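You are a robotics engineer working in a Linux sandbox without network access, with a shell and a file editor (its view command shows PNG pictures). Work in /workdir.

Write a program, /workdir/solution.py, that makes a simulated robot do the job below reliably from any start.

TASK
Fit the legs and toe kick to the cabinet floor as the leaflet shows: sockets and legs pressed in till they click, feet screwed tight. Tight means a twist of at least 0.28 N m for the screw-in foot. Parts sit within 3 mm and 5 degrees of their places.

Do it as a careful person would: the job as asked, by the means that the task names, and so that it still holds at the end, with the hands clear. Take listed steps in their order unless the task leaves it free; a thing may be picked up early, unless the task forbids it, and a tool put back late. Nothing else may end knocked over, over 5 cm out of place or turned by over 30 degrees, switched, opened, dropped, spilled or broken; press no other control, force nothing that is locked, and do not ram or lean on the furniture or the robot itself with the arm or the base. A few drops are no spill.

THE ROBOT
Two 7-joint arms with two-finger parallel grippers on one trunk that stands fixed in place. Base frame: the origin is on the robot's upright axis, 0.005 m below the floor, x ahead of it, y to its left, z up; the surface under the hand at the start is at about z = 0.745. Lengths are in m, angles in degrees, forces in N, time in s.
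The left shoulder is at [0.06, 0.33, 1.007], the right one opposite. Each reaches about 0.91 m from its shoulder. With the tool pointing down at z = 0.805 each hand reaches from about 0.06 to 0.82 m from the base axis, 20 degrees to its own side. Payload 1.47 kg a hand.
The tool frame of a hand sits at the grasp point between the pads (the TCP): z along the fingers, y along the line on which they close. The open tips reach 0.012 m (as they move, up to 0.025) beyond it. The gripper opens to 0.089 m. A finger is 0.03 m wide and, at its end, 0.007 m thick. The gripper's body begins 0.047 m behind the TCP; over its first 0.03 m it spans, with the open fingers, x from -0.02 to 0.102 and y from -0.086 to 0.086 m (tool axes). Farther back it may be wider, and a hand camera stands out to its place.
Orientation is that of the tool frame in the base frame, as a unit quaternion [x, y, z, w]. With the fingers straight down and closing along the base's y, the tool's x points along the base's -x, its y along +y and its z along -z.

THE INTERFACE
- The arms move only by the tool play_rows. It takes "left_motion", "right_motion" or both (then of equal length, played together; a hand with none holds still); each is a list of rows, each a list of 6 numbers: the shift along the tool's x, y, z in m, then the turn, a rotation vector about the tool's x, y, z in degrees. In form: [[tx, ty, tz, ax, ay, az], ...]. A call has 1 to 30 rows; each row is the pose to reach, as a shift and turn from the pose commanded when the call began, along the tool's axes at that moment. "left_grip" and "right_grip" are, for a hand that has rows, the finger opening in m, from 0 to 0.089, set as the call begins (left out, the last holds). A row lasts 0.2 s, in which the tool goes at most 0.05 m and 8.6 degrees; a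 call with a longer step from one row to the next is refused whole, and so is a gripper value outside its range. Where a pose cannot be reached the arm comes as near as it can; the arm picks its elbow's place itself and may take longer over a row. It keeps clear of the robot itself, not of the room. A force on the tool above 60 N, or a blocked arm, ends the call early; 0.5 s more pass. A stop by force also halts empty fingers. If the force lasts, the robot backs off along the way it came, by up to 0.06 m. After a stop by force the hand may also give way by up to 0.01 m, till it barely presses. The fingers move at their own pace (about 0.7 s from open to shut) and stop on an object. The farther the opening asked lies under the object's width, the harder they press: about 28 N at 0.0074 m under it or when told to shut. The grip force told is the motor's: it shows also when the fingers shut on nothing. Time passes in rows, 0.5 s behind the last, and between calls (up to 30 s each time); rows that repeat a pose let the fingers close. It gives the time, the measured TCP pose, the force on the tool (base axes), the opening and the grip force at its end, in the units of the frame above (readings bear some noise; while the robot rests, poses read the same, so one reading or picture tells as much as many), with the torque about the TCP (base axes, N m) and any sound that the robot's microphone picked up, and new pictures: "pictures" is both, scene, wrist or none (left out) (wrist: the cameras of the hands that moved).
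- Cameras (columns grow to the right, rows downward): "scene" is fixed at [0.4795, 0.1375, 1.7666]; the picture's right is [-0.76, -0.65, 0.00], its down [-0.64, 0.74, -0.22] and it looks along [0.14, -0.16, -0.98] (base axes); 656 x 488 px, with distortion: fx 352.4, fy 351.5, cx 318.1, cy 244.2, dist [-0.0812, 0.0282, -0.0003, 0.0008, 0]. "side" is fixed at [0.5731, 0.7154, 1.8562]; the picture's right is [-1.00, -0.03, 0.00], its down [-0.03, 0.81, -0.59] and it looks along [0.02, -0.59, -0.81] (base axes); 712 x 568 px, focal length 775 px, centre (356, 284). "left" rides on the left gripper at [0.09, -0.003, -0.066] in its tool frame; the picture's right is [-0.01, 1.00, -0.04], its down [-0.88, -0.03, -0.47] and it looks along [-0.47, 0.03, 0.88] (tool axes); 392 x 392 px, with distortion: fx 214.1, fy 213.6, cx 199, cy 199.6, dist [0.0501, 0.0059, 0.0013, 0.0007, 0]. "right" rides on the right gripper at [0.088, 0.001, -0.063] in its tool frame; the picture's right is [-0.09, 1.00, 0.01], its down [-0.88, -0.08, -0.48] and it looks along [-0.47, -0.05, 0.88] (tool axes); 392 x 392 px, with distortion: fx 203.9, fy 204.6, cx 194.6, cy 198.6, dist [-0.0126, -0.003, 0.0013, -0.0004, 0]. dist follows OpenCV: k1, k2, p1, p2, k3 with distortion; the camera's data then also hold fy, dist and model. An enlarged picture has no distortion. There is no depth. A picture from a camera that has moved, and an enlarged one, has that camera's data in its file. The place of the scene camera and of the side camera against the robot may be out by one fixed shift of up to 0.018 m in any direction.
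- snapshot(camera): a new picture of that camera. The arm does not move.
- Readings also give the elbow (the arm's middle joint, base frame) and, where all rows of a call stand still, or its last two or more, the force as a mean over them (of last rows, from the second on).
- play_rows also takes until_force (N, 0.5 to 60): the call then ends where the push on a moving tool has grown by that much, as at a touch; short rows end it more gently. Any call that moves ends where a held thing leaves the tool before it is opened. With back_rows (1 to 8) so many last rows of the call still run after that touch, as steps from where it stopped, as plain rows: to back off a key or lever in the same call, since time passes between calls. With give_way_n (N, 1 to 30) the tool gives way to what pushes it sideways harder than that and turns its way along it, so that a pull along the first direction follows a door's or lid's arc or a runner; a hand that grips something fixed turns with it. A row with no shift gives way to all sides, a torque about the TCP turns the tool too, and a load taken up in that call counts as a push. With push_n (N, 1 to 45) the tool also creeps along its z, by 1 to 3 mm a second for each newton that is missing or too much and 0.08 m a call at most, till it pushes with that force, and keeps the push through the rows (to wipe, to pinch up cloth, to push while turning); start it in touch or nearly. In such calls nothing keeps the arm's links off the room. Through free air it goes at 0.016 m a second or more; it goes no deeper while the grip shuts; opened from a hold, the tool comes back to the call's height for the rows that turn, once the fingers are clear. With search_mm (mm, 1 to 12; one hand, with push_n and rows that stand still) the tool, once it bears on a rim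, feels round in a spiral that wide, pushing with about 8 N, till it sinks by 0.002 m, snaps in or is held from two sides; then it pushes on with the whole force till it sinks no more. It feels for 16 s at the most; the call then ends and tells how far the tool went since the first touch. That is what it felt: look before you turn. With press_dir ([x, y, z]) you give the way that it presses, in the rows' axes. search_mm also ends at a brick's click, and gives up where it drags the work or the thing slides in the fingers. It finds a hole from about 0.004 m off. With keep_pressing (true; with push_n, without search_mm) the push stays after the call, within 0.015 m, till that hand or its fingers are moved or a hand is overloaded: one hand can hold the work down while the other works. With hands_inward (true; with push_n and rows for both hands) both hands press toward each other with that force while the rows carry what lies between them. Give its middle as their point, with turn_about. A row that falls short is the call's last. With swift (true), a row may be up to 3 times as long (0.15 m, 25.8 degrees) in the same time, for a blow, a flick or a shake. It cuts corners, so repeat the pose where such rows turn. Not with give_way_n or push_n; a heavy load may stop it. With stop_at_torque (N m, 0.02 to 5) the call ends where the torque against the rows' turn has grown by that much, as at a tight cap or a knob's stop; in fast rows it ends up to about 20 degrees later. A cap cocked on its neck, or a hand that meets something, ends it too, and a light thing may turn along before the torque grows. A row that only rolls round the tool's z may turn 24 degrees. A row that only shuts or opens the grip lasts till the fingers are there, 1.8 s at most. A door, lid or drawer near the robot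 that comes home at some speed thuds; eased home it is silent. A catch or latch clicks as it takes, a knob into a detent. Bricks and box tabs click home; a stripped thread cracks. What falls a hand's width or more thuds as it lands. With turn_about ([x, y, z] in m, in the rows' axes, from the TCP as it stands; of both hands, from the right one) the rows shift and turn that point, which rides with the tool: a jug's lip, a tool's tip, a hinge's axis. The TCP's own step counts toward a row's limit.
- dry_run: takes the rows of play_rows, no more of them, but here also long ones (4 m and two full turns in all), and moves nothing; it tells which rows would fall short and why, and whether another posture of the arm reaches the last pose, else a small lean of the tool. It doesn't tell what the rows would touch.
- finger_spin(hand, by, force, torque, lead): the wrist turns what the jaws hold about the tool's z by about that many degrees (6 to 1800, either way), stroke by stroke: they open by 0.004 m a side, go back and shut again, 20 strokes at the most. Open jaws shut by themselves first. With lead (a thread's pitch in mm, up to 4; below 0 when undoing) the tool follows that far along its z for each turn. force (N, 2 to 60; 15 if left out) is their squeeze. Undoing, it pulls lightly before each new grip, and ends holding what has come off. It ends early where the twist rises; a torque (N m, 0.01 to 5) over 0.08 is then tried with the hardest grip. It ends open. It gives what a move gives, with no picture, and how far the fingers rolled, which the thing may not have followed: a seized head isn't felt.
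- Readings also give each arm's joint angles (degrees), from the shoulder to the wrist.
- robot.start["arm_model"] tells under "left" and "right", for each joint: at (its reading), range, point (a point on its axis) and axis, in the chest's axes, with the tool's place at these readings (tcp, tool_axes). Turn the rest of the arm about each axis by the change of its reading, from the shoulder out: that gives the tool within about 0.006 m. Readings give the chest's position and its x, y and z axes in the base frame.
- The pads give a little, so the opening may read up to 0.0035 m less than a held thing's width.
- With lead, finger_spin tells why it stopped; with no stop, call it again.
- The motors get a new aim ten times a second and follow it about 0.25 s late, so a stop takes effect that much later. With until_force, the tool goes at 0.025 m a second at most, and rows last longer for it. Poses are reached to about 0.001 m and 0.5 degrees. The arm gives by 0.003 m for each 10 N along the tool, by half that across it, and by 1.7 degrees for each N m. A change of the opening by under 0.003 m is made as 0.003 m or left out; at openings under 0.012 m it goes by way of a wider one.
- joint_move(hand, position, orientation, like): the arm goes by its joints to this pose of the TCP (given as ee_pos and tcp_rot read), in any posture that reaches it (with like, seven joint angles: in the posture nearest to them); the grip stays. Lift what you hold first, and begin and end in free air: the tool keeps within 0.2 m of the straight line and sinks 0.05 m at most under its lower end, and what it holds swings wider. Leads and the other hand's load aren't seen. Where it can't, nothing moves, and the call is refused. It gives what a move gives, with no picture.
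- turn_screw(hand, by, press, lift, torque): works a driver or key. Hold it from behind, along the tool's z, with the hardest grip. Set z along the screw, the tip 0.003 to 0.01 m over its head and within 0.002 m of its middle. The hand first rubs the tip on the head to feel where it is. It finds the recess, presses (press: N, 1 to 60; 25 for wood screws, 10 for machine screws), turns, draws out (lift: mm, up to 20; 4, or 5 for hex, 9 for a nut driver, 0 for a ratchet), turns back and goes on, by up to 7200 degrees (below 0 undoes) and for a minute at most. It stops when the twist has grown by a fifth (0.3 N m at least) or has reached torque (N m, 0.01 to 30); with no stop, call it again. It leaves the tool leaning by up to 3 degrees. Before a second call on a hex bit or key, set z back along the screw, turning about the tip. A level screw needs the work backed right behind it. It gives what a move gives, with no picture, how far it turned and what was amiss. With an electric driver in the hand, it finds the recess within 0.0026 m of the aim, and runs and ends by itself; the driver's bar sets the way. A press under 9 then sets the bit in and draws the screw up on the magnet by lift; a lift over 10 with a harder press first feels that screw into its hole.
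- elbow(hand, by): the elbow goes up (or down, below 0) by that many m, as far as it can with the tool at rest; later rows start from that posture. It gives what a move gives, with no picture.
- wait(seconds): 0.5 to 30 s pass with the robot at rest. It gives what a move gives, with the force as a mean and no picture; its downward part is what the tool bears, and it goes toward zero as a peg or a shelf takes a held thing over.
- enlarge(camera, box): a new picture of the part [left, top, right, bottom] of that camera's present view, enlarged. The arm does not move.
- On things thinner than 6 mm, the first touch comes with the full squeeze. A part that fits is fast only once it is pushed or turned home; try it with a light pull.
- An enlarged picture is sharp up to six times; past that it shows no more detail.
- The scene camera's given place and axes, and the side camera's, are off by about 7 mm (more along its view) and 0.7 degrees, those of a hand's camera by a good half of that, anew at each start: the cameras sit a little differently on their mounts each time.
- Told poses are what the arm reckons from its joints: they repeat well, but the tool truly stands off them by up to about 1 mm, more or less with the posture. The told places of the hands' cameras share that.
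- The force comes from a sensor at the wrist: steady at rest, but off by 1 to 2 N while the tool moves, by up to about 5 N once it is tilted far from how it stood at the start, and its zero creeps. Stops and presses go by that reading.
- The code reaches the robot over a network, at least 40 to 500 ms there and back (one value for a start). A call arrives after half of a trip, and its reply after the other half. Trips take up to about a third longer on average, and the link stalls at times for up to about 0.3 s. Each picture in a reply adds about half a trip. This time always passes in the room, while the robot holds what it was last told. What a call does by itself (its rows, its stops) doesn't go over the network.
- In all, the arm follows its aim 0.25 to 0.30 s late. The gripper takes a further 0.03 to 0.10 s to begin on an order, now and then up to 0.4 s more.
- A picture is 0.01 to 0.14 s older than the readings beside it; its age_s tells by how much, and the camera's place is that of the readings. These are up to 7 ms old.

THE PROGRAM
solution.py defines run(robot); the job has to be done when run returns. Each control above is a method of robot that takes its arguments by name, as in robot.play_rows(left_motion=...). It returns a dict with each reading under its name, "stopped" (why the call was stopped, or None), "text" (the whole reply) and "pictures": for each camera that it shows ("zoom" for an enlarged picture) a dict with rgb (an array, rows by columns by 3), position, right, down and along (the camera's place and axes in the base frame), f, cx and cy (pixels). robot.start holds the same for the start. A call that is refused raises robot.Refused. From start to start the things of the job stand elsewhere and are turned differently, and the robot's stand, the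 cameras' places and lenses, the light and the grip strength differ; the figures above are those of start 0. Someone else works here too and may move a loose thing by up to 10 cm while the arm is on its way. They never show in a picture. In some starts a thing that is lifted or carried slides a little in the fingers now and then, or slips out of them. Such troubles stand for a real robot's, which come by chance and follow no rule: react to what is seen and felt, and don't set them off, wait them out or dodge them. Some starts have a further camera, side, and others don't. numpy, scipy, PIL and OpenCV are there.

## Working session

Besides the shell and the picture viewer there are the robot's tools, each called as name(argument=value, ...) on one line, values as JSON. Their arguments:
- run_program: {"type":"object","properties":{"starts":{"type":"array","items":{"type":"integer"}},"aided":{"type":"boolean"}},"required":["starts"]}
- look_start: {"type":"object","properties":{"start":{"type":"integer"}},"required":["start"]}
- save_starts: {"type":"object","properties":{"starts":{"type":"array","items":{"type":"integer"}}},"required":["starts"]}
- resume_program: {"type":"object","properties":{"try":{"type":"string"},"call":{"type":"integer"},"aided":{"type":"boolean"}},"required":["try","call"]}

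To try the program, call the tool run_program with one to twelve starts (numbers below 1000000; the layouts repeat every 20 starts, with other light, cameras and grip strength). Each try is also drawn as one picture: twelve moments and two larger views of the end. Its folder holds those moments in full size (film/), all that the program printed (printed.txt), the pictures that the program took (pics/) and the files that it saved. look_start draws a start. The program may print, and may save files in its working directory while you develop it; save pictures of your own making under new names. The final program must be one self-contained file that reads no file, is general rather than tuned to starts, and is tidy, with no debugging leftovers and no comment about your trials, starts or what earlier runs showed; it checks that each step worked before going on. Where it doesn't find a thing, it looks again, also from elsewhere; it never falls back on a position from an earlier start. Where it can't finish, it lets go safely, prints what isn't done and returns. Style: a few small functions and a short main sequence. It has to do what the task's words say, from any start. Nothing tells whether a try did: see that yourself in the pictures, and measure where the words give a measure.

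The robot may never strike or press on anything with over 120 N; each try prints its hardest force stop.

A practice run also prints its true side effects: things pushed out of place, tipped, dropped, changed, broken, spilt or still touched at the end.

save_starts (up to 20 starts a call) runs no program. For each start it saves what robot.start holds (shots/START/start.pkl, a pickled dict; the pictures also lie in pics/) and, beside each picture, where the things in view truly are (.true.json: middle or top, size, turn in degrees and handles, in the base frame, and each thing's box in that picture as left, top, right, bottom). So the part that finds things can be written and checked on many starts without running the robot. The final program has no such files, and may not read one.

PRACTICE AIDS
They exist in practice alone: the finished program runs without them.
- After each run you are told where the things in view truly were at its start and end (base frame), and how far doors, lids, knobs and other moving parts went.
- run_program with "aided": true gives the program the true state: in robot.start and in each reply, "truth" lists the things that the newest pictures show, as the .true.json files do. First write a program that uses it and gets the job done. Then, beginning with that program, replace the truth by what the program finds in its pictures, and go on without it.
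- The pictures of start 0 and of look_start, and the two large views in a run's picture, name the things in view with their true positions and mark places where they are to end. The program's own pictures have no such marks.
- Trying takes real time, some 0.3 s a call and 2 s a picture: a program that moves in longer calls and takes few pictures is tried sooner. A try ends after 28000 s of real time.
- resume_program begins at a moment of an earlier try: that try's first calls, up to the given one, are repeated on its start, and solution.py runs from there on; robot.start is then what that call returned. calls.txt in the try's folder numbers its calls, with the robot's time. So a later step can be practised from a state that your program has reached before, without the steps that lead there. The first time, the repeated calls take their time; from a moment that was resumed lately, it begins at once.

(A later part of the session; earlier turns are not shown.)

View /workdir/v/a.png

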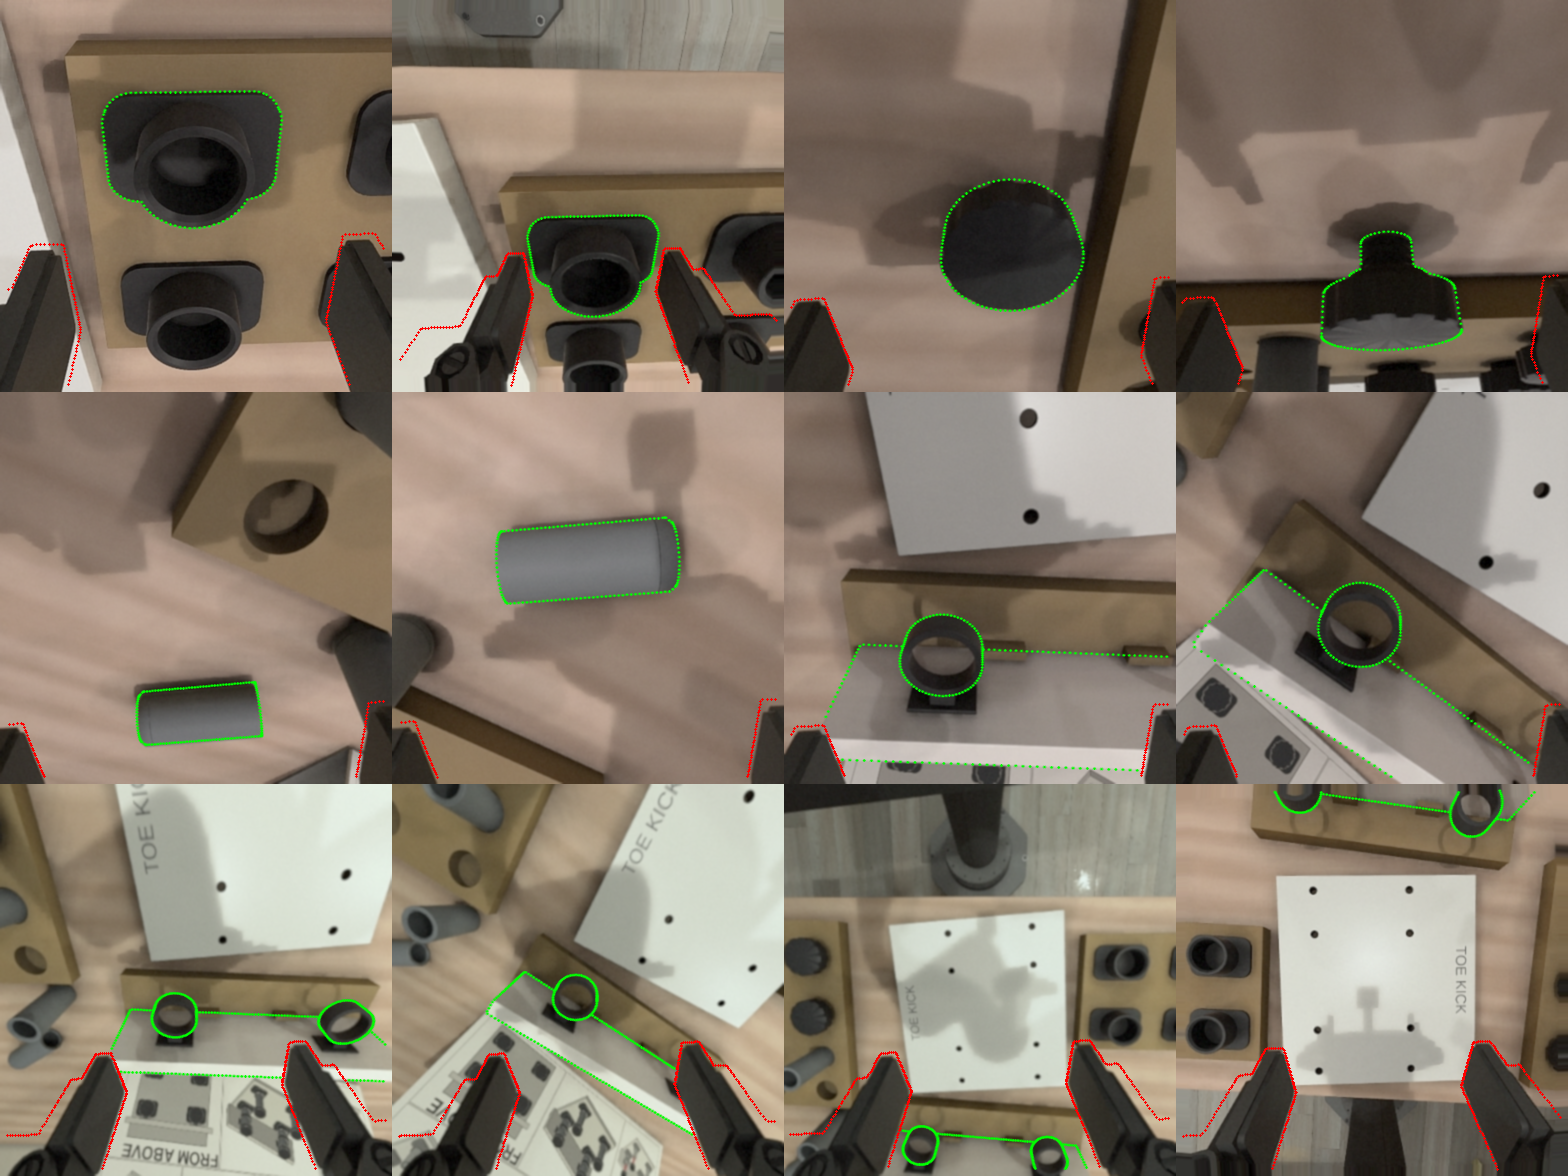

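```bash
cd /workdir && ls && cat src/a_geometry.py && cat src/b_vision.py
```

```text
dev
mont.py
pics
runs
shots
solution.py
src
start0
truths.py
v
"""Fit the sockets, legs, toe kick and feet to the cabinet floor, in the leaflet's order.

The hand cameras are calibrated on the panel's holes. Parts are found by fitting the outlines of
simple solid models to the pictures, and every move is planned against the same models.
Poses are 4x4 matrices in the base frame, lengths in m, angles in degrees.
"""
from collections import namedtuple
from dataclasses import dataclass, replace
from functools import lru_cache
from itertools import combinations, product

import cv2
import numpy as np
from scipy import ndimage
from scipy.optimize import least_squares
from scipy.spatial.transform import Rotation

UP = np.array([0.0, 0.0, 1.0])
OPEN = 0.089


class Setback(Exception):
    """A step went wrong, so the robot has to look again and plan anew."""


# ---------------------------------------------------------------- poses and shapes

def frame(position=(0, 0, 0), axes=np.eye(3)):
    pose = np.eye(4)
    pose[:3, :3], pose[:3, 3] = axes, position
    return pose


def shift(x=0.0, y=0.0, z=0.0):
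    return frame((x, y, z))


def turn(x=0.0, y=0.0, z=0.0):
    return frame(axes=cv2.Rodrigues(np.radians([x, y, z]))[0])


def inverse(pose):
    return frame(-pose[:3, 3] @ pose[:3, :3], pose[:3, :3].T)


def apply(pose, points):
    return points @ pose[:3, :3].T + pose[:3, 3]


def as_row(pose):
    return np.r_[pose[:3, 3], Rotation.from_matrix(pose[:3, :3]).as_rotvec(degrees=True)]


def from_row(row):
    return shift(*row[:3]) @ turn(*row[3:])


def length(vectors):
    return np.linalg.norm(vectors, axis=-1)


def angle(a, b):
    return np.degrees(np.arccos(np.clip(a @ b, -1, 1)))


class Solid:
    """An upright prism with rounded corners. `bevel` (inward, upward) narrows its lower end."""

    def __init__(self, half, heights, corner=0.0, at=(0, 0), bevel=(0, 0), white=False):
        self.middle = np.r_[at, np.mean(heights)]
        self.half = np.r_[half, (heights[1] - heights[0]) / 2]
        self.corner, self.white = corner, white
        around = np.radians(np.arange(5, 360, 10) if corner else np.arange(45, 360, 90))
        spokes = np.c_[np.cos(around), np.sin(around)]
        rings = {(heights[0], bevel[0]), (heights[0] + bevel[1], 0), (heights[1], 0)}
        self.corners = np.vstack([
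            np.c_[at + np.sign(spokes) * (self.half[:2] - corner) + spokes * (corner - inset), np.full(len(around), z)]
            for z, inset in sorted(rings)])

    def distance(self, points):
        over = np.abs(points - self.middle) - self.half + [self.corner, self.corner, 0]
        aside = length(np.maximum(over[:, :2], 0)) - self.corner
        return np.hypot(np.maximum(aside, 0), np.maximum(over[:, 2], 0))

    def cone(self, eye):
        """The corners on the outline seen from `eye`, and the outward normals of the sight planes between them."""
        rays = self.corners - eye
        ahead = np.clip(eye, self.middle - self.half, self.middle + self.half) - eye + 1e-9
        across = np.linalg.svd(ahead[None])[2][1:]
        flat = rays @ across.T / (rays @ ahead / length(ahead))[:, None]
        rim = rays[cv2.convexHull(np.float32(flat), returnPoints=False)[:, 0]]
        normals = np.cross(rim, np.roll(rim, -1, axis=0))
        normals *= (-np.sign(normals @ (self.middle - eye)) / (length(normals) + 1e-15))[:, None]
        return rim + eye, normals


def rod(radius, heights, **details):
    return Solid((radius, radius), heights, radius, **details)


@dataclass(eq=False)
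class Thing:
    kind: str
    solids: list
    pose: np.ndarray

    def at(self, pose):
        return replace(self, pose=pose)

    @property
    def corners(self):
        return apply(self.pose, np.vstack([solid.corners for solid in self.solids]))

    @property
    def middle(self):
        return apply(self.pose, self.solids[0].middle)

    @property
    def tilt(self):
        return angle(self.pose[:3, 2], UP)

    def distance(self, points):
        local = apply(inverse(self.pose), points)
        return np.min([solid.distance(local) for solid in self.solids], axis=0)

    def cones(self, eye):
        local = apply(inverse(self.pose), eye)
        for solid in self.solids:
            rim, normals = solid.cone(local)
            yield apply(self.pose, rim), normals @ self.pose[:3, :3].T, solid.white


def fingertip(opening):
    """How far the fingertips reach beyond the TCP."""
    return np.sqrt(0.055 ** 2 - (opening / 2 - 0.007) ** 2) - 0.029


@lru_cache(maxsize=None)
def hand_solids(opening):
    """Fingers, knuckles, body, wrist and camera in the tool frame."""
    tip, pad = fingertip(opening), opening / 2
    steps = ((0.004, 0.014, 0.0), (0.0065, 0.036, 0.014), (0.013, 0.06, 0.036), (0.021, 0.11, 0.055))
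    fingers = [Solid((0.016, half), (tip - back, tip - front), at=(0, side * (pad + half)))
               for side in (-1, 1) for half, back, front in steps]
    return fingers + [Solid((0.02, 0.04), (-0.1, -0.047)), Solid((0.038, 0.06), (-0.16, -0.08), 0.02),
                      rod(0.06, (-0.3, -0.15)), Solid((0.026, 0.024), (-0.11, -0.05), at=(0.097, 0))]


def hand(pose, opening):
    return Thing("hand", hand_solids(round(opening, 3)), pose)


# ---------------------------------------------------------------- pictures

class View:
    """An undistorted picture. Wood is warm (red over blue) even in shadow; the parts are neutral."""

    def __init__(self, picture, correction=np.eye(4), fingers=None):
        self.focal = np.array([picture["f"], picture.get("fy", picture["f"])])
        self.centre = np.array([picture["cx"], picture["cy"]]) - 0.5
        lens = np.r_[np.c_[np.diag(self.focal), self.centre], [[0, 0, 1]]]
        self.size = np.array(picture["rgb"].shape[1::-1])
        source = cv2.initUndistortRectifyMap(lens, np.array(picture.get("dist", [0.0] * 5)), None, lens,
                                             self.size.tolist(), cv2.CV_32FC1)
        rgb = cv2.remap(np.float32(picture["rgb"]), *source, cv2.INTER_LINEAR, borderMode=cv2.BORDER_REPLICATE)
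        self.rgb = cv2.GaussianBlur(rgb, (0, 0), 0.7)
        self.warmth = np.log((self.rgb[..., 0] + 8) / (self.rgb[..., 2] + 8))
        self.light = np.log(self.rgb.mean(axis=2) + 12)
        axes = Rotation.from_matrix(np.c_[picture["right"], picture["down"], picture["along"]]).as_matrix()
        self.pose = frame(picture["position"], axes) @ correction
        self.in_front = [fingers] if fingers else []

    @property
    def eye(self):
        return self.pose[:3, 3]

    def project(self, points):
        local = (points - self.eye) @ self.pose[:3, :3]
        return local[..., :2] / np.maximum(local[..., 2:], 1e-3) * self.focal + self.centre

    def on_level(self, pixels, z):
        rays = np.c_[(pixels - self.centre) / self.focal, np.ones(len(pixels))] @ self.pose[:3, :3].T
        return self.eye + rays * (z - self.eye[2]) / rays[:, 2:]

    def read(self, layer, pixels):
        pixels = np.float32(pixels)
        return cv2.remap(layer, pixels[..., 0], pixels[..., 1], cv2.INTER_LINEAR, borderMode=cv2.BORDER_REPLICATE)

    def blinds(self, things=()):
        """The sight planes round the fingers and round other things that may hide something."""
        return [normals for thing in [*self.in_front, *things] for _, normals, _ in thing.cones(self.eye)]

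    def shows(self, points, blinds):
        pixels, rays = self.project(points), points - self.eye
        shown = ((pixels > 6) & (pixels < self.size - 7)).all(axis=-1)
        rays = rays / length(rays)[..., None]
        for normals in blinds:
            shown[shown] = (rays[shown] @ normals.T).max(axis=-1) > 0.008
        return shown


def outline(view, things, blinds, spacing=0.002):
    """Points on the visible outline of the things, their outward directions in the picture, and which are white."""
    cones = [cone for thing in things for cone in thing.cones(view.eye)]
    points, outward, owner = [], [], []
    for index, (rim, normals, white) in enumerate(cones):
        loop = np.vstack([rim, rim[:1]])
        run = np.r_[0, np.cumsum(length(np.diff(loop, axis=0)))]
        marks = np.arange(spacing / 2, run[-1], spacing * (2 if white else 1))
        points.append(np.transpose([np.interp(marks, run, column) for column in loop.T]))
        outward.append(normals[np.searchsorted(run, marks) - 1] @ view.pose[:3, :2])
        owner.append(np.full(len(marks), index))
    points, outward, owner = map(np.concatenate, (points, outward, owner))
    keep = view.shows(points, blinds)
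    for index, (_, normals, white) in enumerate(cones):
        if not white:
            keep &= (owner == index) | (((points - view.eye) @ normals.T).max(axis=1) > 2e-4)
    whites = np.array([white for _, _, white in cones])
    return points[keep], outward[keep] / length(outward[keep])[:, None], whites[owner[keep]]


def edge_offsets(view, pixels, outward, white, reach):
    """How many pixels outward of each outline point the nearest fitting edge lies; NaN where there is none."""
    steps = np.arange(-np.ceil(reach) - 4, np.ceil(reach) + 4.1, 0.5)
    lines = pixels[:, None] + steps[:, None] * outward[:, None]
    warmth, light, rgb = (view.read(layer, lines) for layer in (view.warmth, view.light, view.rgb))
    warmer = np.maximum(warmth[:, 8:] - warmth[:, :-8], 0) / 0.3
    lighter = np.maximum(light[:, 8:] - light[:, :-8], 0) / 0.7 * ~white[:, None]
    strength = np.hypot(warmer, lighter)[:, 4:-4]
    best = np.argmax(np.tanh(strength) * (1 - 0.5 * (steps[8:-8] / steps[8]) ** 2), axis=1)
    rows, near = np.arange(len(pixels))[:, None], best[:, None] + 8 + np.arange(-6, 7)
    jump = rgb[rows, near[:, -1:]] - rgb[rows, near[:, :1]]
    slope = ((rgb[rows, near + 1] - rgb[rows, near - 1]) * jump).sum(axis=2)
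    slope = np.maximum(slope - 0.5 * slope.max(axis=1, keepdims=True), 1e-9)
    offsets = (slope * steps[near]).sum(axis=1) / slope.sum(axis=1)
    return np.where(strength[rows[:, 0], best] > 0.35, offsets, np.nan)


def fit(views, things, slack, axes=np.eye(3), others=(), reaches=(0.006, 0.004, 0.002, 0.001)):
    """Move the things together until their outlines lie on the views' edges.

    `slack` is how far they may be expected to be off along and about the `axes`.
    Returns the first thing at its fitted pose, and the share of the outline that was found.
    """
    pivot, slack = frame(things[0].middle, axes), np.array(slack, float)
    blinds = [view.blinds(others) for view in views]
    amounts, move, share = np.zeros(7), np.eye(4), 0.0
    for reach in reaches:
        slopes, misses, spans = [], [], []
        for view, blind in zip(views, blinds):
            points, outward, white = outline(view, [thing.at(move @ thing.pose) for thing in things], blind)
            if len(points) < 8:
                continue
            pixels, arms = view.project(points), points - apply(move, pivot[:3, 3])
            span = np.clip(reach * view.focal[0] / np.median(length(points - view.eye)), 2, 40)
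            motions = [*axes.T, *(np.radians(np.cross(axis, arms)) for axis in axes.T)]
            rates = [((view.project(points + 1e-3 * scale * motion) - pixels) * outward).sum(axis=1) * 1e3
                     for scale, motion in zip(slack, motions)]
            slopes.append(np.c_[np.transpose(rates), np.full(len(points), EDGE_BIAS)])
            misses.append(edge_offsets(view, pixels, outward, white, span) - EDGE_BIAS * amounts[6])
            spans.append(np.full(len(points), span))
        if not slopes:
            return things[0], 0.0
        slopes, misses, spans = map(np.concatenate, (slopes, misses, spans))
        misses, step = np.nan_to_num(misses, nan=1e3), np.zeros(7)
        for narrowing in (1.5, 1.0, 0.7, 0.7):
            weighted = slopes.T * np.maximum(1 - ((misses - slopes @ step) / (narrowing * spans)) ** 2, 0) ** 2
            step = np.linalg.solve(weighted @ slopes + np.eye(7), weighted @ misses - amounts)
        amounts += step
        move = pivot @ from_row(amounts[:6] * slack) @ inverse(pivot)
        share = np.mean(np.exp(-((misses - slopes @ step) / (0.6 * spans)) ** 2))
    return things[0].at(move @ things[0].pose), share


EDGE_BIAS = 0.03
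```

```bash
cd /workdir && cat dev/base.py && cat dev/ba0.py && cat dev/dims.py && cat truths.py && cat mont.py && ls runs dev
```

```text
import numpy as np, cv2, pickle
from scipy.spatial.transform import Rotation as Rot
np.set_printoptions(precision=4,suppress=True,linewidth=160)
def pose(p,R):
    T=np.eye(4);T[:3,:3]=R;T[:3,3]=p;return T
def down(p,yaw=0,pitch=0,roll=0):
    return pose(p,(Rot.from_euler('z',yaw,degrees=True)*Rot.from_quat([0,1,0,0])*Rot.from_euler('YX',[pitch,roll],degrees=True)).as_matrix())
class B:
    def __init__(s,robot): s.r=robot; s.last=robot.start; s.truth=robot.start.get('truth'); s.n=0
    def call(s,name,show=False,**k):
        r=getattr(s.r,name)(**k)
        if 'left_ee_pos' in r or 'right_ee_pos' in r: s.last={**s.last,**r}
        if r.get('truth'): s.truth=r['truth']
        if show:
            print('>>',name,{a:b for a,b in k.items() if 'motion' not in a}); 
            h=k.get('hand') or ('left' if 'left_motion' in k else 'right'); o='right' if h=='left' else 'left'
            print('   '+' | '.join(l for l in r['text'].split('\n') if not l.startswith((o+'_',o+' ','chest',h+'_elbow',h+'_tcp',h+'_joint',h+' joints'))))
        elif r.get('stopped') and 'until_force' not in k: print('STOPPED',r['stopped'])
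        return r
    def T(s,h): return pose(s.last[h+'_ee_pos'],Rot.from_quat(s.last[h+'_tcp_rot']).as_matrix())
    def rows(s,h,rows,grip=None,**k):
        k[h+'_motion']=[list(map(float,r)) for r in rows]
        if grip is not None: k[h+'_grip']=float(grip)
        return s.call('play_rows',**k)
    def move(s,h,T,step=0.04,hold=0,**k):
        D=np.linalg.inv(s.T(h))@T; v=np.r_[D[:3,3],Rot.from_matrix(D[:3,:3]).as_rotvec(degrees=True)]
        n=int(min(30,max(1,np.ceil(np.linalg.norm(v[:3])/step),np.ceil(np.linalg.norm(v[3:])/8))))
        r=s.rows(h,[v*(i+1)/n for i in range(n)]+[v]*hold,**k)
        E=s.T(h)
        if k.get('show') or np.linalg.norm(E[:3,3]-T[:3,3])>0.002: print('move',h,T[:3,3],'err mm',((E[:3,3]-T[:3,3])*1e3).round(1),'deg',Rot.from_matrix(E[:3,:3]@T[:3,:3].T).as_rotvec(degrees=True).round(2),s.last[h+'_joint angles'])
        return r
    def grip(s,h,w,**k): return s.rows(h,[[0]*6],grip=w,**k)
    def shot(s,cam,name,box=None):
        r=s.call('enlarge',camera=cam,box=box) if box else s.call('snapshot',camera=cam)
        p=r['pictures']['zoom' if box else cam]
        pickle.dump(dict(pic=p,cam=cam,left=s.T('left'),right=s.T('right'),truth=r.get('truth'),last={k:v for k,v in s.last.items() if k.startswith(('left','right'))}),open(name+'.pkl','wb'))
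        cv2.imwrite(name+'.png',p['rgb'][:,:,::-1]); return r
    def things(s,n): return [t for t in s.truth if t['name']==n]
Z=[0]*6
SEATS0=[(0.4317,0.0730),(0.6119,0.0724),(0.6114,-0.0505),(0.4312,-0.0497)]
class Kin:
    def __init__(s,start,h):
        m=start['arm_model'][h]; s.at=np.radians(m['at']); s.lim=np.radians(m['range']); s.P=np.array(m['point'])+start['chest position']; s.A=np.array(m['axis']); s.A/=np.linalg.norm(s.A,axis=1)[:,None]
        s.T0=pose(np.array(m['tcp'])+start['chest position'],np.array(m['tool_axes']).T)
    def fk(s,q):
        T=np.eye(4); P=[];A=[]
        for p,a,R in zip(s.P,s.A,Rot.from_rotvec(s.A*(q-s.at)[:,None]).as_matrix()):
            P.append(T[:3,:3]@p+T[:3,3]); A.append(T[:3,:3]@a); T=T@pose(p-R@p,R)
        return T@s.T0,np.array(P),np.array(A)
    def ik(s,T):
        best=None
        w=T[:3,3]-0.2*T[:3,2]-s.P[0]
        for q7 in(-2,0,2):
            q=np.array([np.arctan2(w[1],w[0])*s.A[0,2],0.3,0,1.8,0,1.0,q7])
            for i in range(60):
                F,P,A=s.fk(q); e=np.r_[T[:3,3]-F[:3,3],0.2*Rot.from_matrix(T[:3,:3]@F[:3,:3].T).as_rotvec()]
                if np.linalg.norm(e)<3e-4: return q
                J=np.r_[np.cross(A,F[:3,3]-P).T,0.2*A.T]; J[:,2]*=0.1; d=J.T@np.linalg.solve(J@J.T+1e-4*np.eye(6),e); d[2]*=0.1
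                q=np.clip(q+d*min(1,0.5/abs(d).max()),s.lim[:,0]+0.1,s.lim[:,1]-0.1)
def jm(b,h,T,start0):
    q=Kin(start0,h).ik(T)
    if q is None: print('NO IK',T[:3,3]); return b.move(h,T)
    t=b.last['time_s']; r=b.call('joint_move',hand=h,position=T[:3,3].tolist(),orientation=Rot.from_matrix(T[:3,:3]).as_quat().tolist(),like=np.degrees(q).tolist())
    if b.n<6: print('jm',np.degrees(q).round(),r[h+'_joint angles'],((b.T(h)[:3,3]-T[:3,3])*1e3).round(1),round(r['time_s']-t,1))
    b.n+=1
S0= {'arm_model': {'left': {'at': [36.01, -10.89, 3.15, 113.86, 0.57, 77.0, -141.04], 'range': [[-175.0, 175.0], [-116.0, 118.0], [-175.0, 175.0], [-3.0, 181.0], [-175.0, 175.0], [-95.0, 178.0], [-175.0, 175.0]], 'point': [[0.06, 0.33, 0.0], [0.06, 0.33, 0.0], [0.0152, 0.3626, 0.2877], [0.0551, 0.33, 0.2976], [0.3277, 0.1085, 0.2962], [0.3277, 0.1085, 0.2962], [0.3868, 0.0607, 0.1992]], 'axis': [[0.0, 0.0, -1.0], [0.588, 0.8089, 0.0], [0.1529, -0.1111, -0.982], [0.6307, 0.7759, 0.0104], [-0.7576, 0.6128, 0.2247], [0.629, 0.7774, 0.0007], [-0.0007, -0.0004, 1.0]], 'slides': [False, False, False, False, False, False, False], 'tcp': [0.3869, 0.0608, 0.0494], 'tool_axes': [[-1.0, 0.0003, -0.0007], [0.0003, 1.0, 0.0004], [0.0007, 0.0004, -1.0]]}, 'right': {'at': [86.74, -41.06, -63.57, 125.37, -37.0, 78.53, -141.57], 'range': [[-175.0, 175.0], [-116.0, 118.0], [-175.0, 175.0], [-3.0, 181.0], [-175.0, 175.0], [-95.0, 178.0], [-175.0, 175.0]], 'point': [[0.06, -0.33, 0.0], [0.06, -0.33, 0.0], [0.0491, -0.5222, 0.2209], [0.097, -0.5072, 0.2363], [0.398, -0.3266, 0.2292], [0.398, -0.3266, 0.2292], [0.4576, -0.2793, 0.1323]], 'axis': [[0.0, 0.0, 1.0], [-0.9984, 0.0569, 0.0], [-0.0373, -0.6558, 0.754], [-0.406, 0.6994, 0.5882], [0.7662, 0.6113, -0.198], [-0.624, 0.7814, -0.0021], [0.0019, -0.0012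, -1.0]], 'slides': [False, False, False, False, False, False, False], 'tcp': [0.4579, -0.2794, -0.0175], 'tool_axes': [[-1.0, -0.0031, -0.0019], [-0.0031, 1.0, -0.0012], [0.0019, -0.0012, -1.0]]}}, 'chest position': [-0.0, -0.0, 1.0071]}
def press(b,h):
    T0=b.T(h); R=T0[:3,:3]; sent=np.zeros(3); F=np.zeros(3)
    for i in range(14):
        d=np.r_[(sent[:2]+F[:2]/2500)*min(2,(F[2]+9)/max(F[2],1))-sent[:2],-0.004]
        r=b.rows(h,[np.r_[R.T@d,0,0,0]]); sent+=d; F=np.array(r[h+'_ft_force'])
        print('  press',(sent*1e3).round(1),((b.T(h)[:3,3]-T0[:3,3])*1e3).round(1),F,r.get('heard',''),r['stopped'] or '')
        if r.get('heard') or F[2]>46 or r['stopped']: break
    if not r['stopped']: b.rows(h,[np.r_[R.T@(b.T(h)[:3,3]-T0[:3,3]-sent),0,0,0]*k for k in(0.5,1)])
    print('  after',((b.T(h)[:3,3]-T0[:3,3])*1e3).round(1),b.last[h+'_ft_force'],b.last[h+'_joint angles'])
def lower(b,h,x,y,z,yaw,end,f=6):
    b.move(h,down([x,y,z+0.003],yaw),step=0.02,hold=1); b.move(h,down([x,y,z],yaw),hold=1); b.rows(h,[[0,0,d,0,0,0] for d in np.arange(0.002,z-end,0.002)],until_force=f); print('lower',b.last[h+'_ee_pos'],b.last.get('heard') if 'heard' in b.last['text'] else '')
def up(b,h,z):
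    T=b.T(h); T[2,3]=z; b.move(h,T)
def press(b,h,force=44):
    F,P,A=Kin(S0,h).fk(np.radians(b.last[h+'_joint angles'])); T0=b.T(h); R=T0[:3,:3]
    J=R.T@np.cross(A,F[:3,3]-P).T; C=J@np.diag(1/np.array([1500,1500,1000,1000,1000,800,800]))@J.T+np.diag([1.5e-4,1.5e-4,3e-4])
    d=C@R.T@[0,0,-1.]
    for f in (20,8,8,8,6):
        r=b.rows(h,[np.r_[d*f*k,0,0,0] for k in(0.5,1)]); print('  press',((b.T(h)[:3,3]-T0[:3,3])*1e3).round(1),r[h+'_ft_force'],r.get('heard',''),r['stopped'] or '')
        if r['stopped']: return
    sunk=R.T@(b.T(h)[:3,3]-T0[:3,3])
    r=b.rows(h,[np.r_[-d*50*k,0,0,0] for k in(0.3,0.6,1)]); print('  after',((b.T(h)[:3,3]-T0[:3,3])*1e3).round(1),r[h+'_ft_force'])
import sys; sys.path.insert(0,'dev')
from base import *
from scipy.optimize import least_squares
from scipy import ndimage as ndi
def camT(p):
    R=np.c_[p['right'],p['down'],p['along']]; u,_,v=np.linalg.svd(R); return pose(p['position'],u@v)
def proj(p,T,X):
    q=(X-T[:3,3])@T[:3,:3]; x,y=q[:,0]/q[:,2],q[:,1]/q[:,2]; k1,k2,p1,p2,k3=p.get('dist',np.zeros(5)); r=x*x+y*y; g=1+k1*r+k2*r*r+k3*r**3
    return np.c_[(x*g+2*p1*x*y+p2*(r+2*x*x))*p['f']+p['cx'],(y*g+p1*(r+2*y*y)+2*p2*x*y)*p.get('fy',p['f'])+p['cy']]
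def dots(p):
    g=p['rgb'].astype(np.float32).mean(2); bg=cv2.morphologyEx(g,cv2.MORPH_CLOSE,np.ones((31,31))); r=g/bg
    n,l,st,c=cv2.connectedComponentsWithStats((r<0.5).astype(np.uint8)); out=[]
    for i in range(1,n):
        m=l==i; ring=ndi.binary_dilation(m,iterations=4)&~ndi.binary_dilation(m,iterations=2)
        if st[i,4]<8 or st[i,4]<0.6*st[i,2]*st[i,3] or g[ring].min()<100: continue
        w=np.clip((0.85-g/np.median(g[ring]))/0.5,0,1)*ndi.binary_dilation(m,iterations=2); out.append(ndi.center_of_mass(w)[::-1])
    return np.array(out)
if __name__=='__main__':
  H0=np.array([[0.521+a,-0.009+b,0.763] for b in(-0.037,0.093) for a in(-0.115,-0.063,0.063,0.115)])
  for tag in('calL','calLz'):
   for free in (0,1):
    obs=[]
    for i in range(6):
        d=pickle.load(open(f'runs/005_start0/{tag}{i}.pkl','rb')); p=d['pic']; T=camT(p); D=dots(p); U=proj(p,T,H0)
        dd=np.linalg.norm(U[:,None]-D[None],axis=2); k=dd.min(1)<15; obs.append((p,T,np.where(k)[0],D[dd.argmin(1)[k]]))
        if not free and i<2: print((np.linalg.inv(d['left'])@T)[:3].ravel(),p['f'],p['cx'],p['cy'])
    def res(x):
        C=pose(x[:3],Rot.from_rotvec(x[3:6]).as_matrix()); H=np.c_[x[7:23].reshape(8,2),np.full(8,x[6])]
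        return np.concatenate([(proj({**p,'f':p['f']*(1+x[23]*free),'fy':p.get('fy',p['f'])*(1+x[23]*free),'cx':p['cx']+x[24]*free,'cy':p['cy']+x[25]*free},T@C,H[k])-D).ravel() for p,T,k,D in obs]+[x[23:]*1e-3])
    s=least_squares(res,np.r_[np.zeros(6),0.763,H0[:,:2].ravel(),0,0,0]); x=s.x
    print(tag,len(s.fun)//2,'rms',s.fun.std(),'cam',x[:3]*1e3,np.degrees(x[3:6]),'z',x[6],x[23:]); print(x[7:23].reshape(8,2).T)
import sys,pickle; sys.path.insert(0,'dev')
exec(open('src/a_geometry.py').read()); exec(open('src/b_vision.py').read())
import ba0
np.set_printoptions(precision=4,suppress=True,linewidth=160)
H=np.c_[np.array([[0.4035,0.4588,0.5837,0.639,0.4041,0.4593,0.5842,0.6395],[-0.0495,-0.0498,-0.0504,-0.0507,0.0732,0.073,0.0725,0.0722]]).T,np.full(8,0.7629)]
def load(f,C=np.eye(4)):
    d=pickle.load(open(f'runs/{f}.pkl','rb')); h=d['cam']
    return View(d['pic'],C,Thing('f',hand_solids(d['last'][h+'_grip_width'])[:8],d[h])),d
def cal(fs):
    obs=[]
    for f in fs:
        v,d=load(f); D=ba0.dots({'rgb':v.rgb}); dd=length(v.project(H)[:,None]-D); k=dd.min(1)<12; obs.append((v,v.pose.copy(),k,D[dd.argmin(1)[k]]))
    def res(x):
        o=[]
        for v,P,k,D in obs: v.pose=P@from_row(x[:6]); o.append((v.project(H[k]+x[6:])-D).ravel())
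        return np.concatenate(o)
    s=least_squares(res,np.zeros(9)); print(s.x,s.fun.std()); return from_row(s.x[:6])
def draw(v,things,others=(),k=2):
    im=cv2.resize(np.clip(255*(v.rgb[...,::-1]/255)**0.7,0,255).astype(np.uint8),None,fx=k,fy=k)
    p,o,w=outline(v,things,v.blinds(others))
    for u in v.project(p): cv2.circle(im,tuple(np.int32((u+.5)*k*8-4)),6,(0,255,0),-1,cv2.LINE_AA,3)
    for t in v.in_front:
        p,o,w=outline(v,[t],[],0.001)
        for u in v.project(p): cv2.circle(im,tuple(np.int32((u+.5)*k)),1,(0,0,255),-1)
    return im
if __name__=='__main__':
  CL=cal([f'005_start0/calL{i}' for i in range(6)]); CR=cal([f'008_start0/calR{i}' for i in range(4)])
  s=1.024
  def opt(name,mk,x0,views):
    x=np.array(x0,float)
    for reach in(8,5,3,3,3):
        t=mk(x); E=[]
        for v in views:
            p,o,w=outline(v,[t],v.blinds(),0.001); px=v.project(p); e=edge_offsets(v,px,o,w,reach); k=~np.isnan(e); u=(px+o*e[:,None])[k]
            E.append((np.c_[(u-v.centre)/v.focal,np.ones(len(u))]@v.pose[:3,:3].T,w[k]))
        def res(y):
            t=mk(y); o=[]
            for v,(r,w) in zip(views,E):
                D=np.array([np.where(w==wh,(r@n.T).max(1),9) for _,n,wh in t.cones(v.eye)]); o.append(D.min(0)*v.focal[0])
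            return np.r_[np.concatenate(o),(y-x0)*0.1]
        q=least_squares(res,x,loss='cauchy',f_scale=0.5,diff_step=None,x_scale=1.0,jac=lambda y:np.transpose([(res(y+0.02*e)-res(y-0.02*e))/0.04 for e in np.eye(len(y))])); x=q.x
    print(name,x.round(2),np.median(abs(q.fun)).round(2)); return [draw(v,[mk(x)],k=1) for v in views]
  m=s/1000
  ims=opt('socket xyyaw hx hy r ph cupr cuph',lambda x:Thing('s',[Solid(x[3:5]*m,(0,x[6]*m),x[5]*m),rod(x[7]*m,(0,x[8]*m))],shift(x[0]/1e3,x[1]/1e3,0.7629+0.004*s)@turn(z=x[2])),[465,194,86,36,25,10,4,22.5,26],[load('005_start0/'+f,CL)[0] for f in('s_hoverz','s_at','calL3','calL0','calL1')])[:2]
  ims+=opt('foot xy headr z0 z1 collr z studr',lambda x:Thing('s',[rod(x[2]*m,x[3:5]*m),rod(x[5]*m,(x[6]*m,x[3]*m)),rod(x[7]*m,(0,x[6]*m))],shift(x[0]/1e3,x[1]/1e3,0.7629-0.018*s)),[509,-443,26.5,24,38,17,16,11],[load('008_start0/'+f,CR)[0] for f in('footz0','footz1','foot2')])[:2]
  ims+=opt('leg xyyaw r len bev',lambda x:Thing('s',[rod(x[3]*m,(0,x[4]*m),bevel=x[5:7]*m)],shift(x[0]/1e3,x[1]/1e3,0.7629-0.001*s)@turn(z=x[2])@turn(y=90)@shift(z=-0.04)),[787,-348,118,17,78,2,5],[load('007_start0/'+f,CR)[0] for f in('lyingz0','lyingz1')])
  ims+=opt('kick xyyaw hl ht h off ringr z0 z1',lambda x:Thing('s',[Solid(x[3:5]*m,(0,x[5]*m),at=(0,x[6]*m),white=True)]+[rod(x[7]*m,x[8:10]*m,at=(a*88*m,0)) for a in(-1,1)],shift(x[0]/1e3,x[1]/1e3,0.7629+0.004*s)@turn(z=x[2])),[711,-19,-98,151.3,8,84,39,23.5,42,56],[load('008_start0/'+f,CR)[0] for f in('kickz0','kickz1','kick0','kick2','calR0')]+[load('005_start0/calL3',CL)[0]])
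  cv2.imwrite('v/a.png',np.vstack([np.hstack(ims[i:i+4]) for i in(0,4,8)]))
import json,glob,os,pickle,numpy as np
def truth(s):
    T={}
    for f in glob.glob(f'/workdir/shots/{s}/pics/*.true.json'):
        for t in json.load(open(f))['things']: T[(t['name'],tuple(t['centre']))]=t
    return list(T.values())
if __name__=='__main__':
  for s in sorted(map(int,os.listdir('shots')),key=lambda s:(s%20,s)):
    T=truth(s); g=lambda n:[t for t in T if t['name']==n]
    p=g('cabinet floor panel')[0]; k=g('toe kick')[0]
    d=pickle.load(open(f'shots/{s}/start.pkl','rb'))
    print(s,'side' in d['pictures'],'P',p['centre'][:2],p['size'][0],p['yaw'],p['foot_top_z'][0],'K',k['centre'][:2],k['yaw'],k['tilt'],'S',[t['tilt'] for t in g('leg socket')],'L',[t['tilt'] for t in g('cabinet leg')],'F',[t['tilt'] for t in g('screw-in foot')])
import sys,numpy as np,cv2
out=sys.argv[1]; n=int(sys.argv[2]); sc=float(sys.argv[3]); ims=[cv2.imread(f) for f in sys.argv[4:]]
h=max(i.shape[0] for i in ims); w=max(i.shape[1] for i in ims)
ims=[cv2.resize(np.pad(i,((0,h-i.shape[0]),(0,w-i.shape[1]),(0,0))),None,fx=sc,fy=sc,interpolation=cv2.INTER_AREA if sc<1 else cv2.INTER_CUBIC) for i in ims]
for i,f in zip(ims,sys.argv[4:]): cv2.putText(i,f.split('/')[-1][:-4],(3,14),0,0.45,(0,255,255),1)
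while len(ims)%n: ims.append(ims[0]*0)
cv2.imwrite(out,np.vstack([np.hstack(ims[i:i+n]) for i in range(0,len(ims),n)]))
dev:
ba0.py
base.py
dims.py
e1.py
e2.py
e3.py
e4.py
e5.py
e6.py
e7.py
e8.py

runs:
002_start16
005_start0
006_start0
007_start0
008_start0
009_start0
010_start0
011_start0
012_start0
013_start0
```

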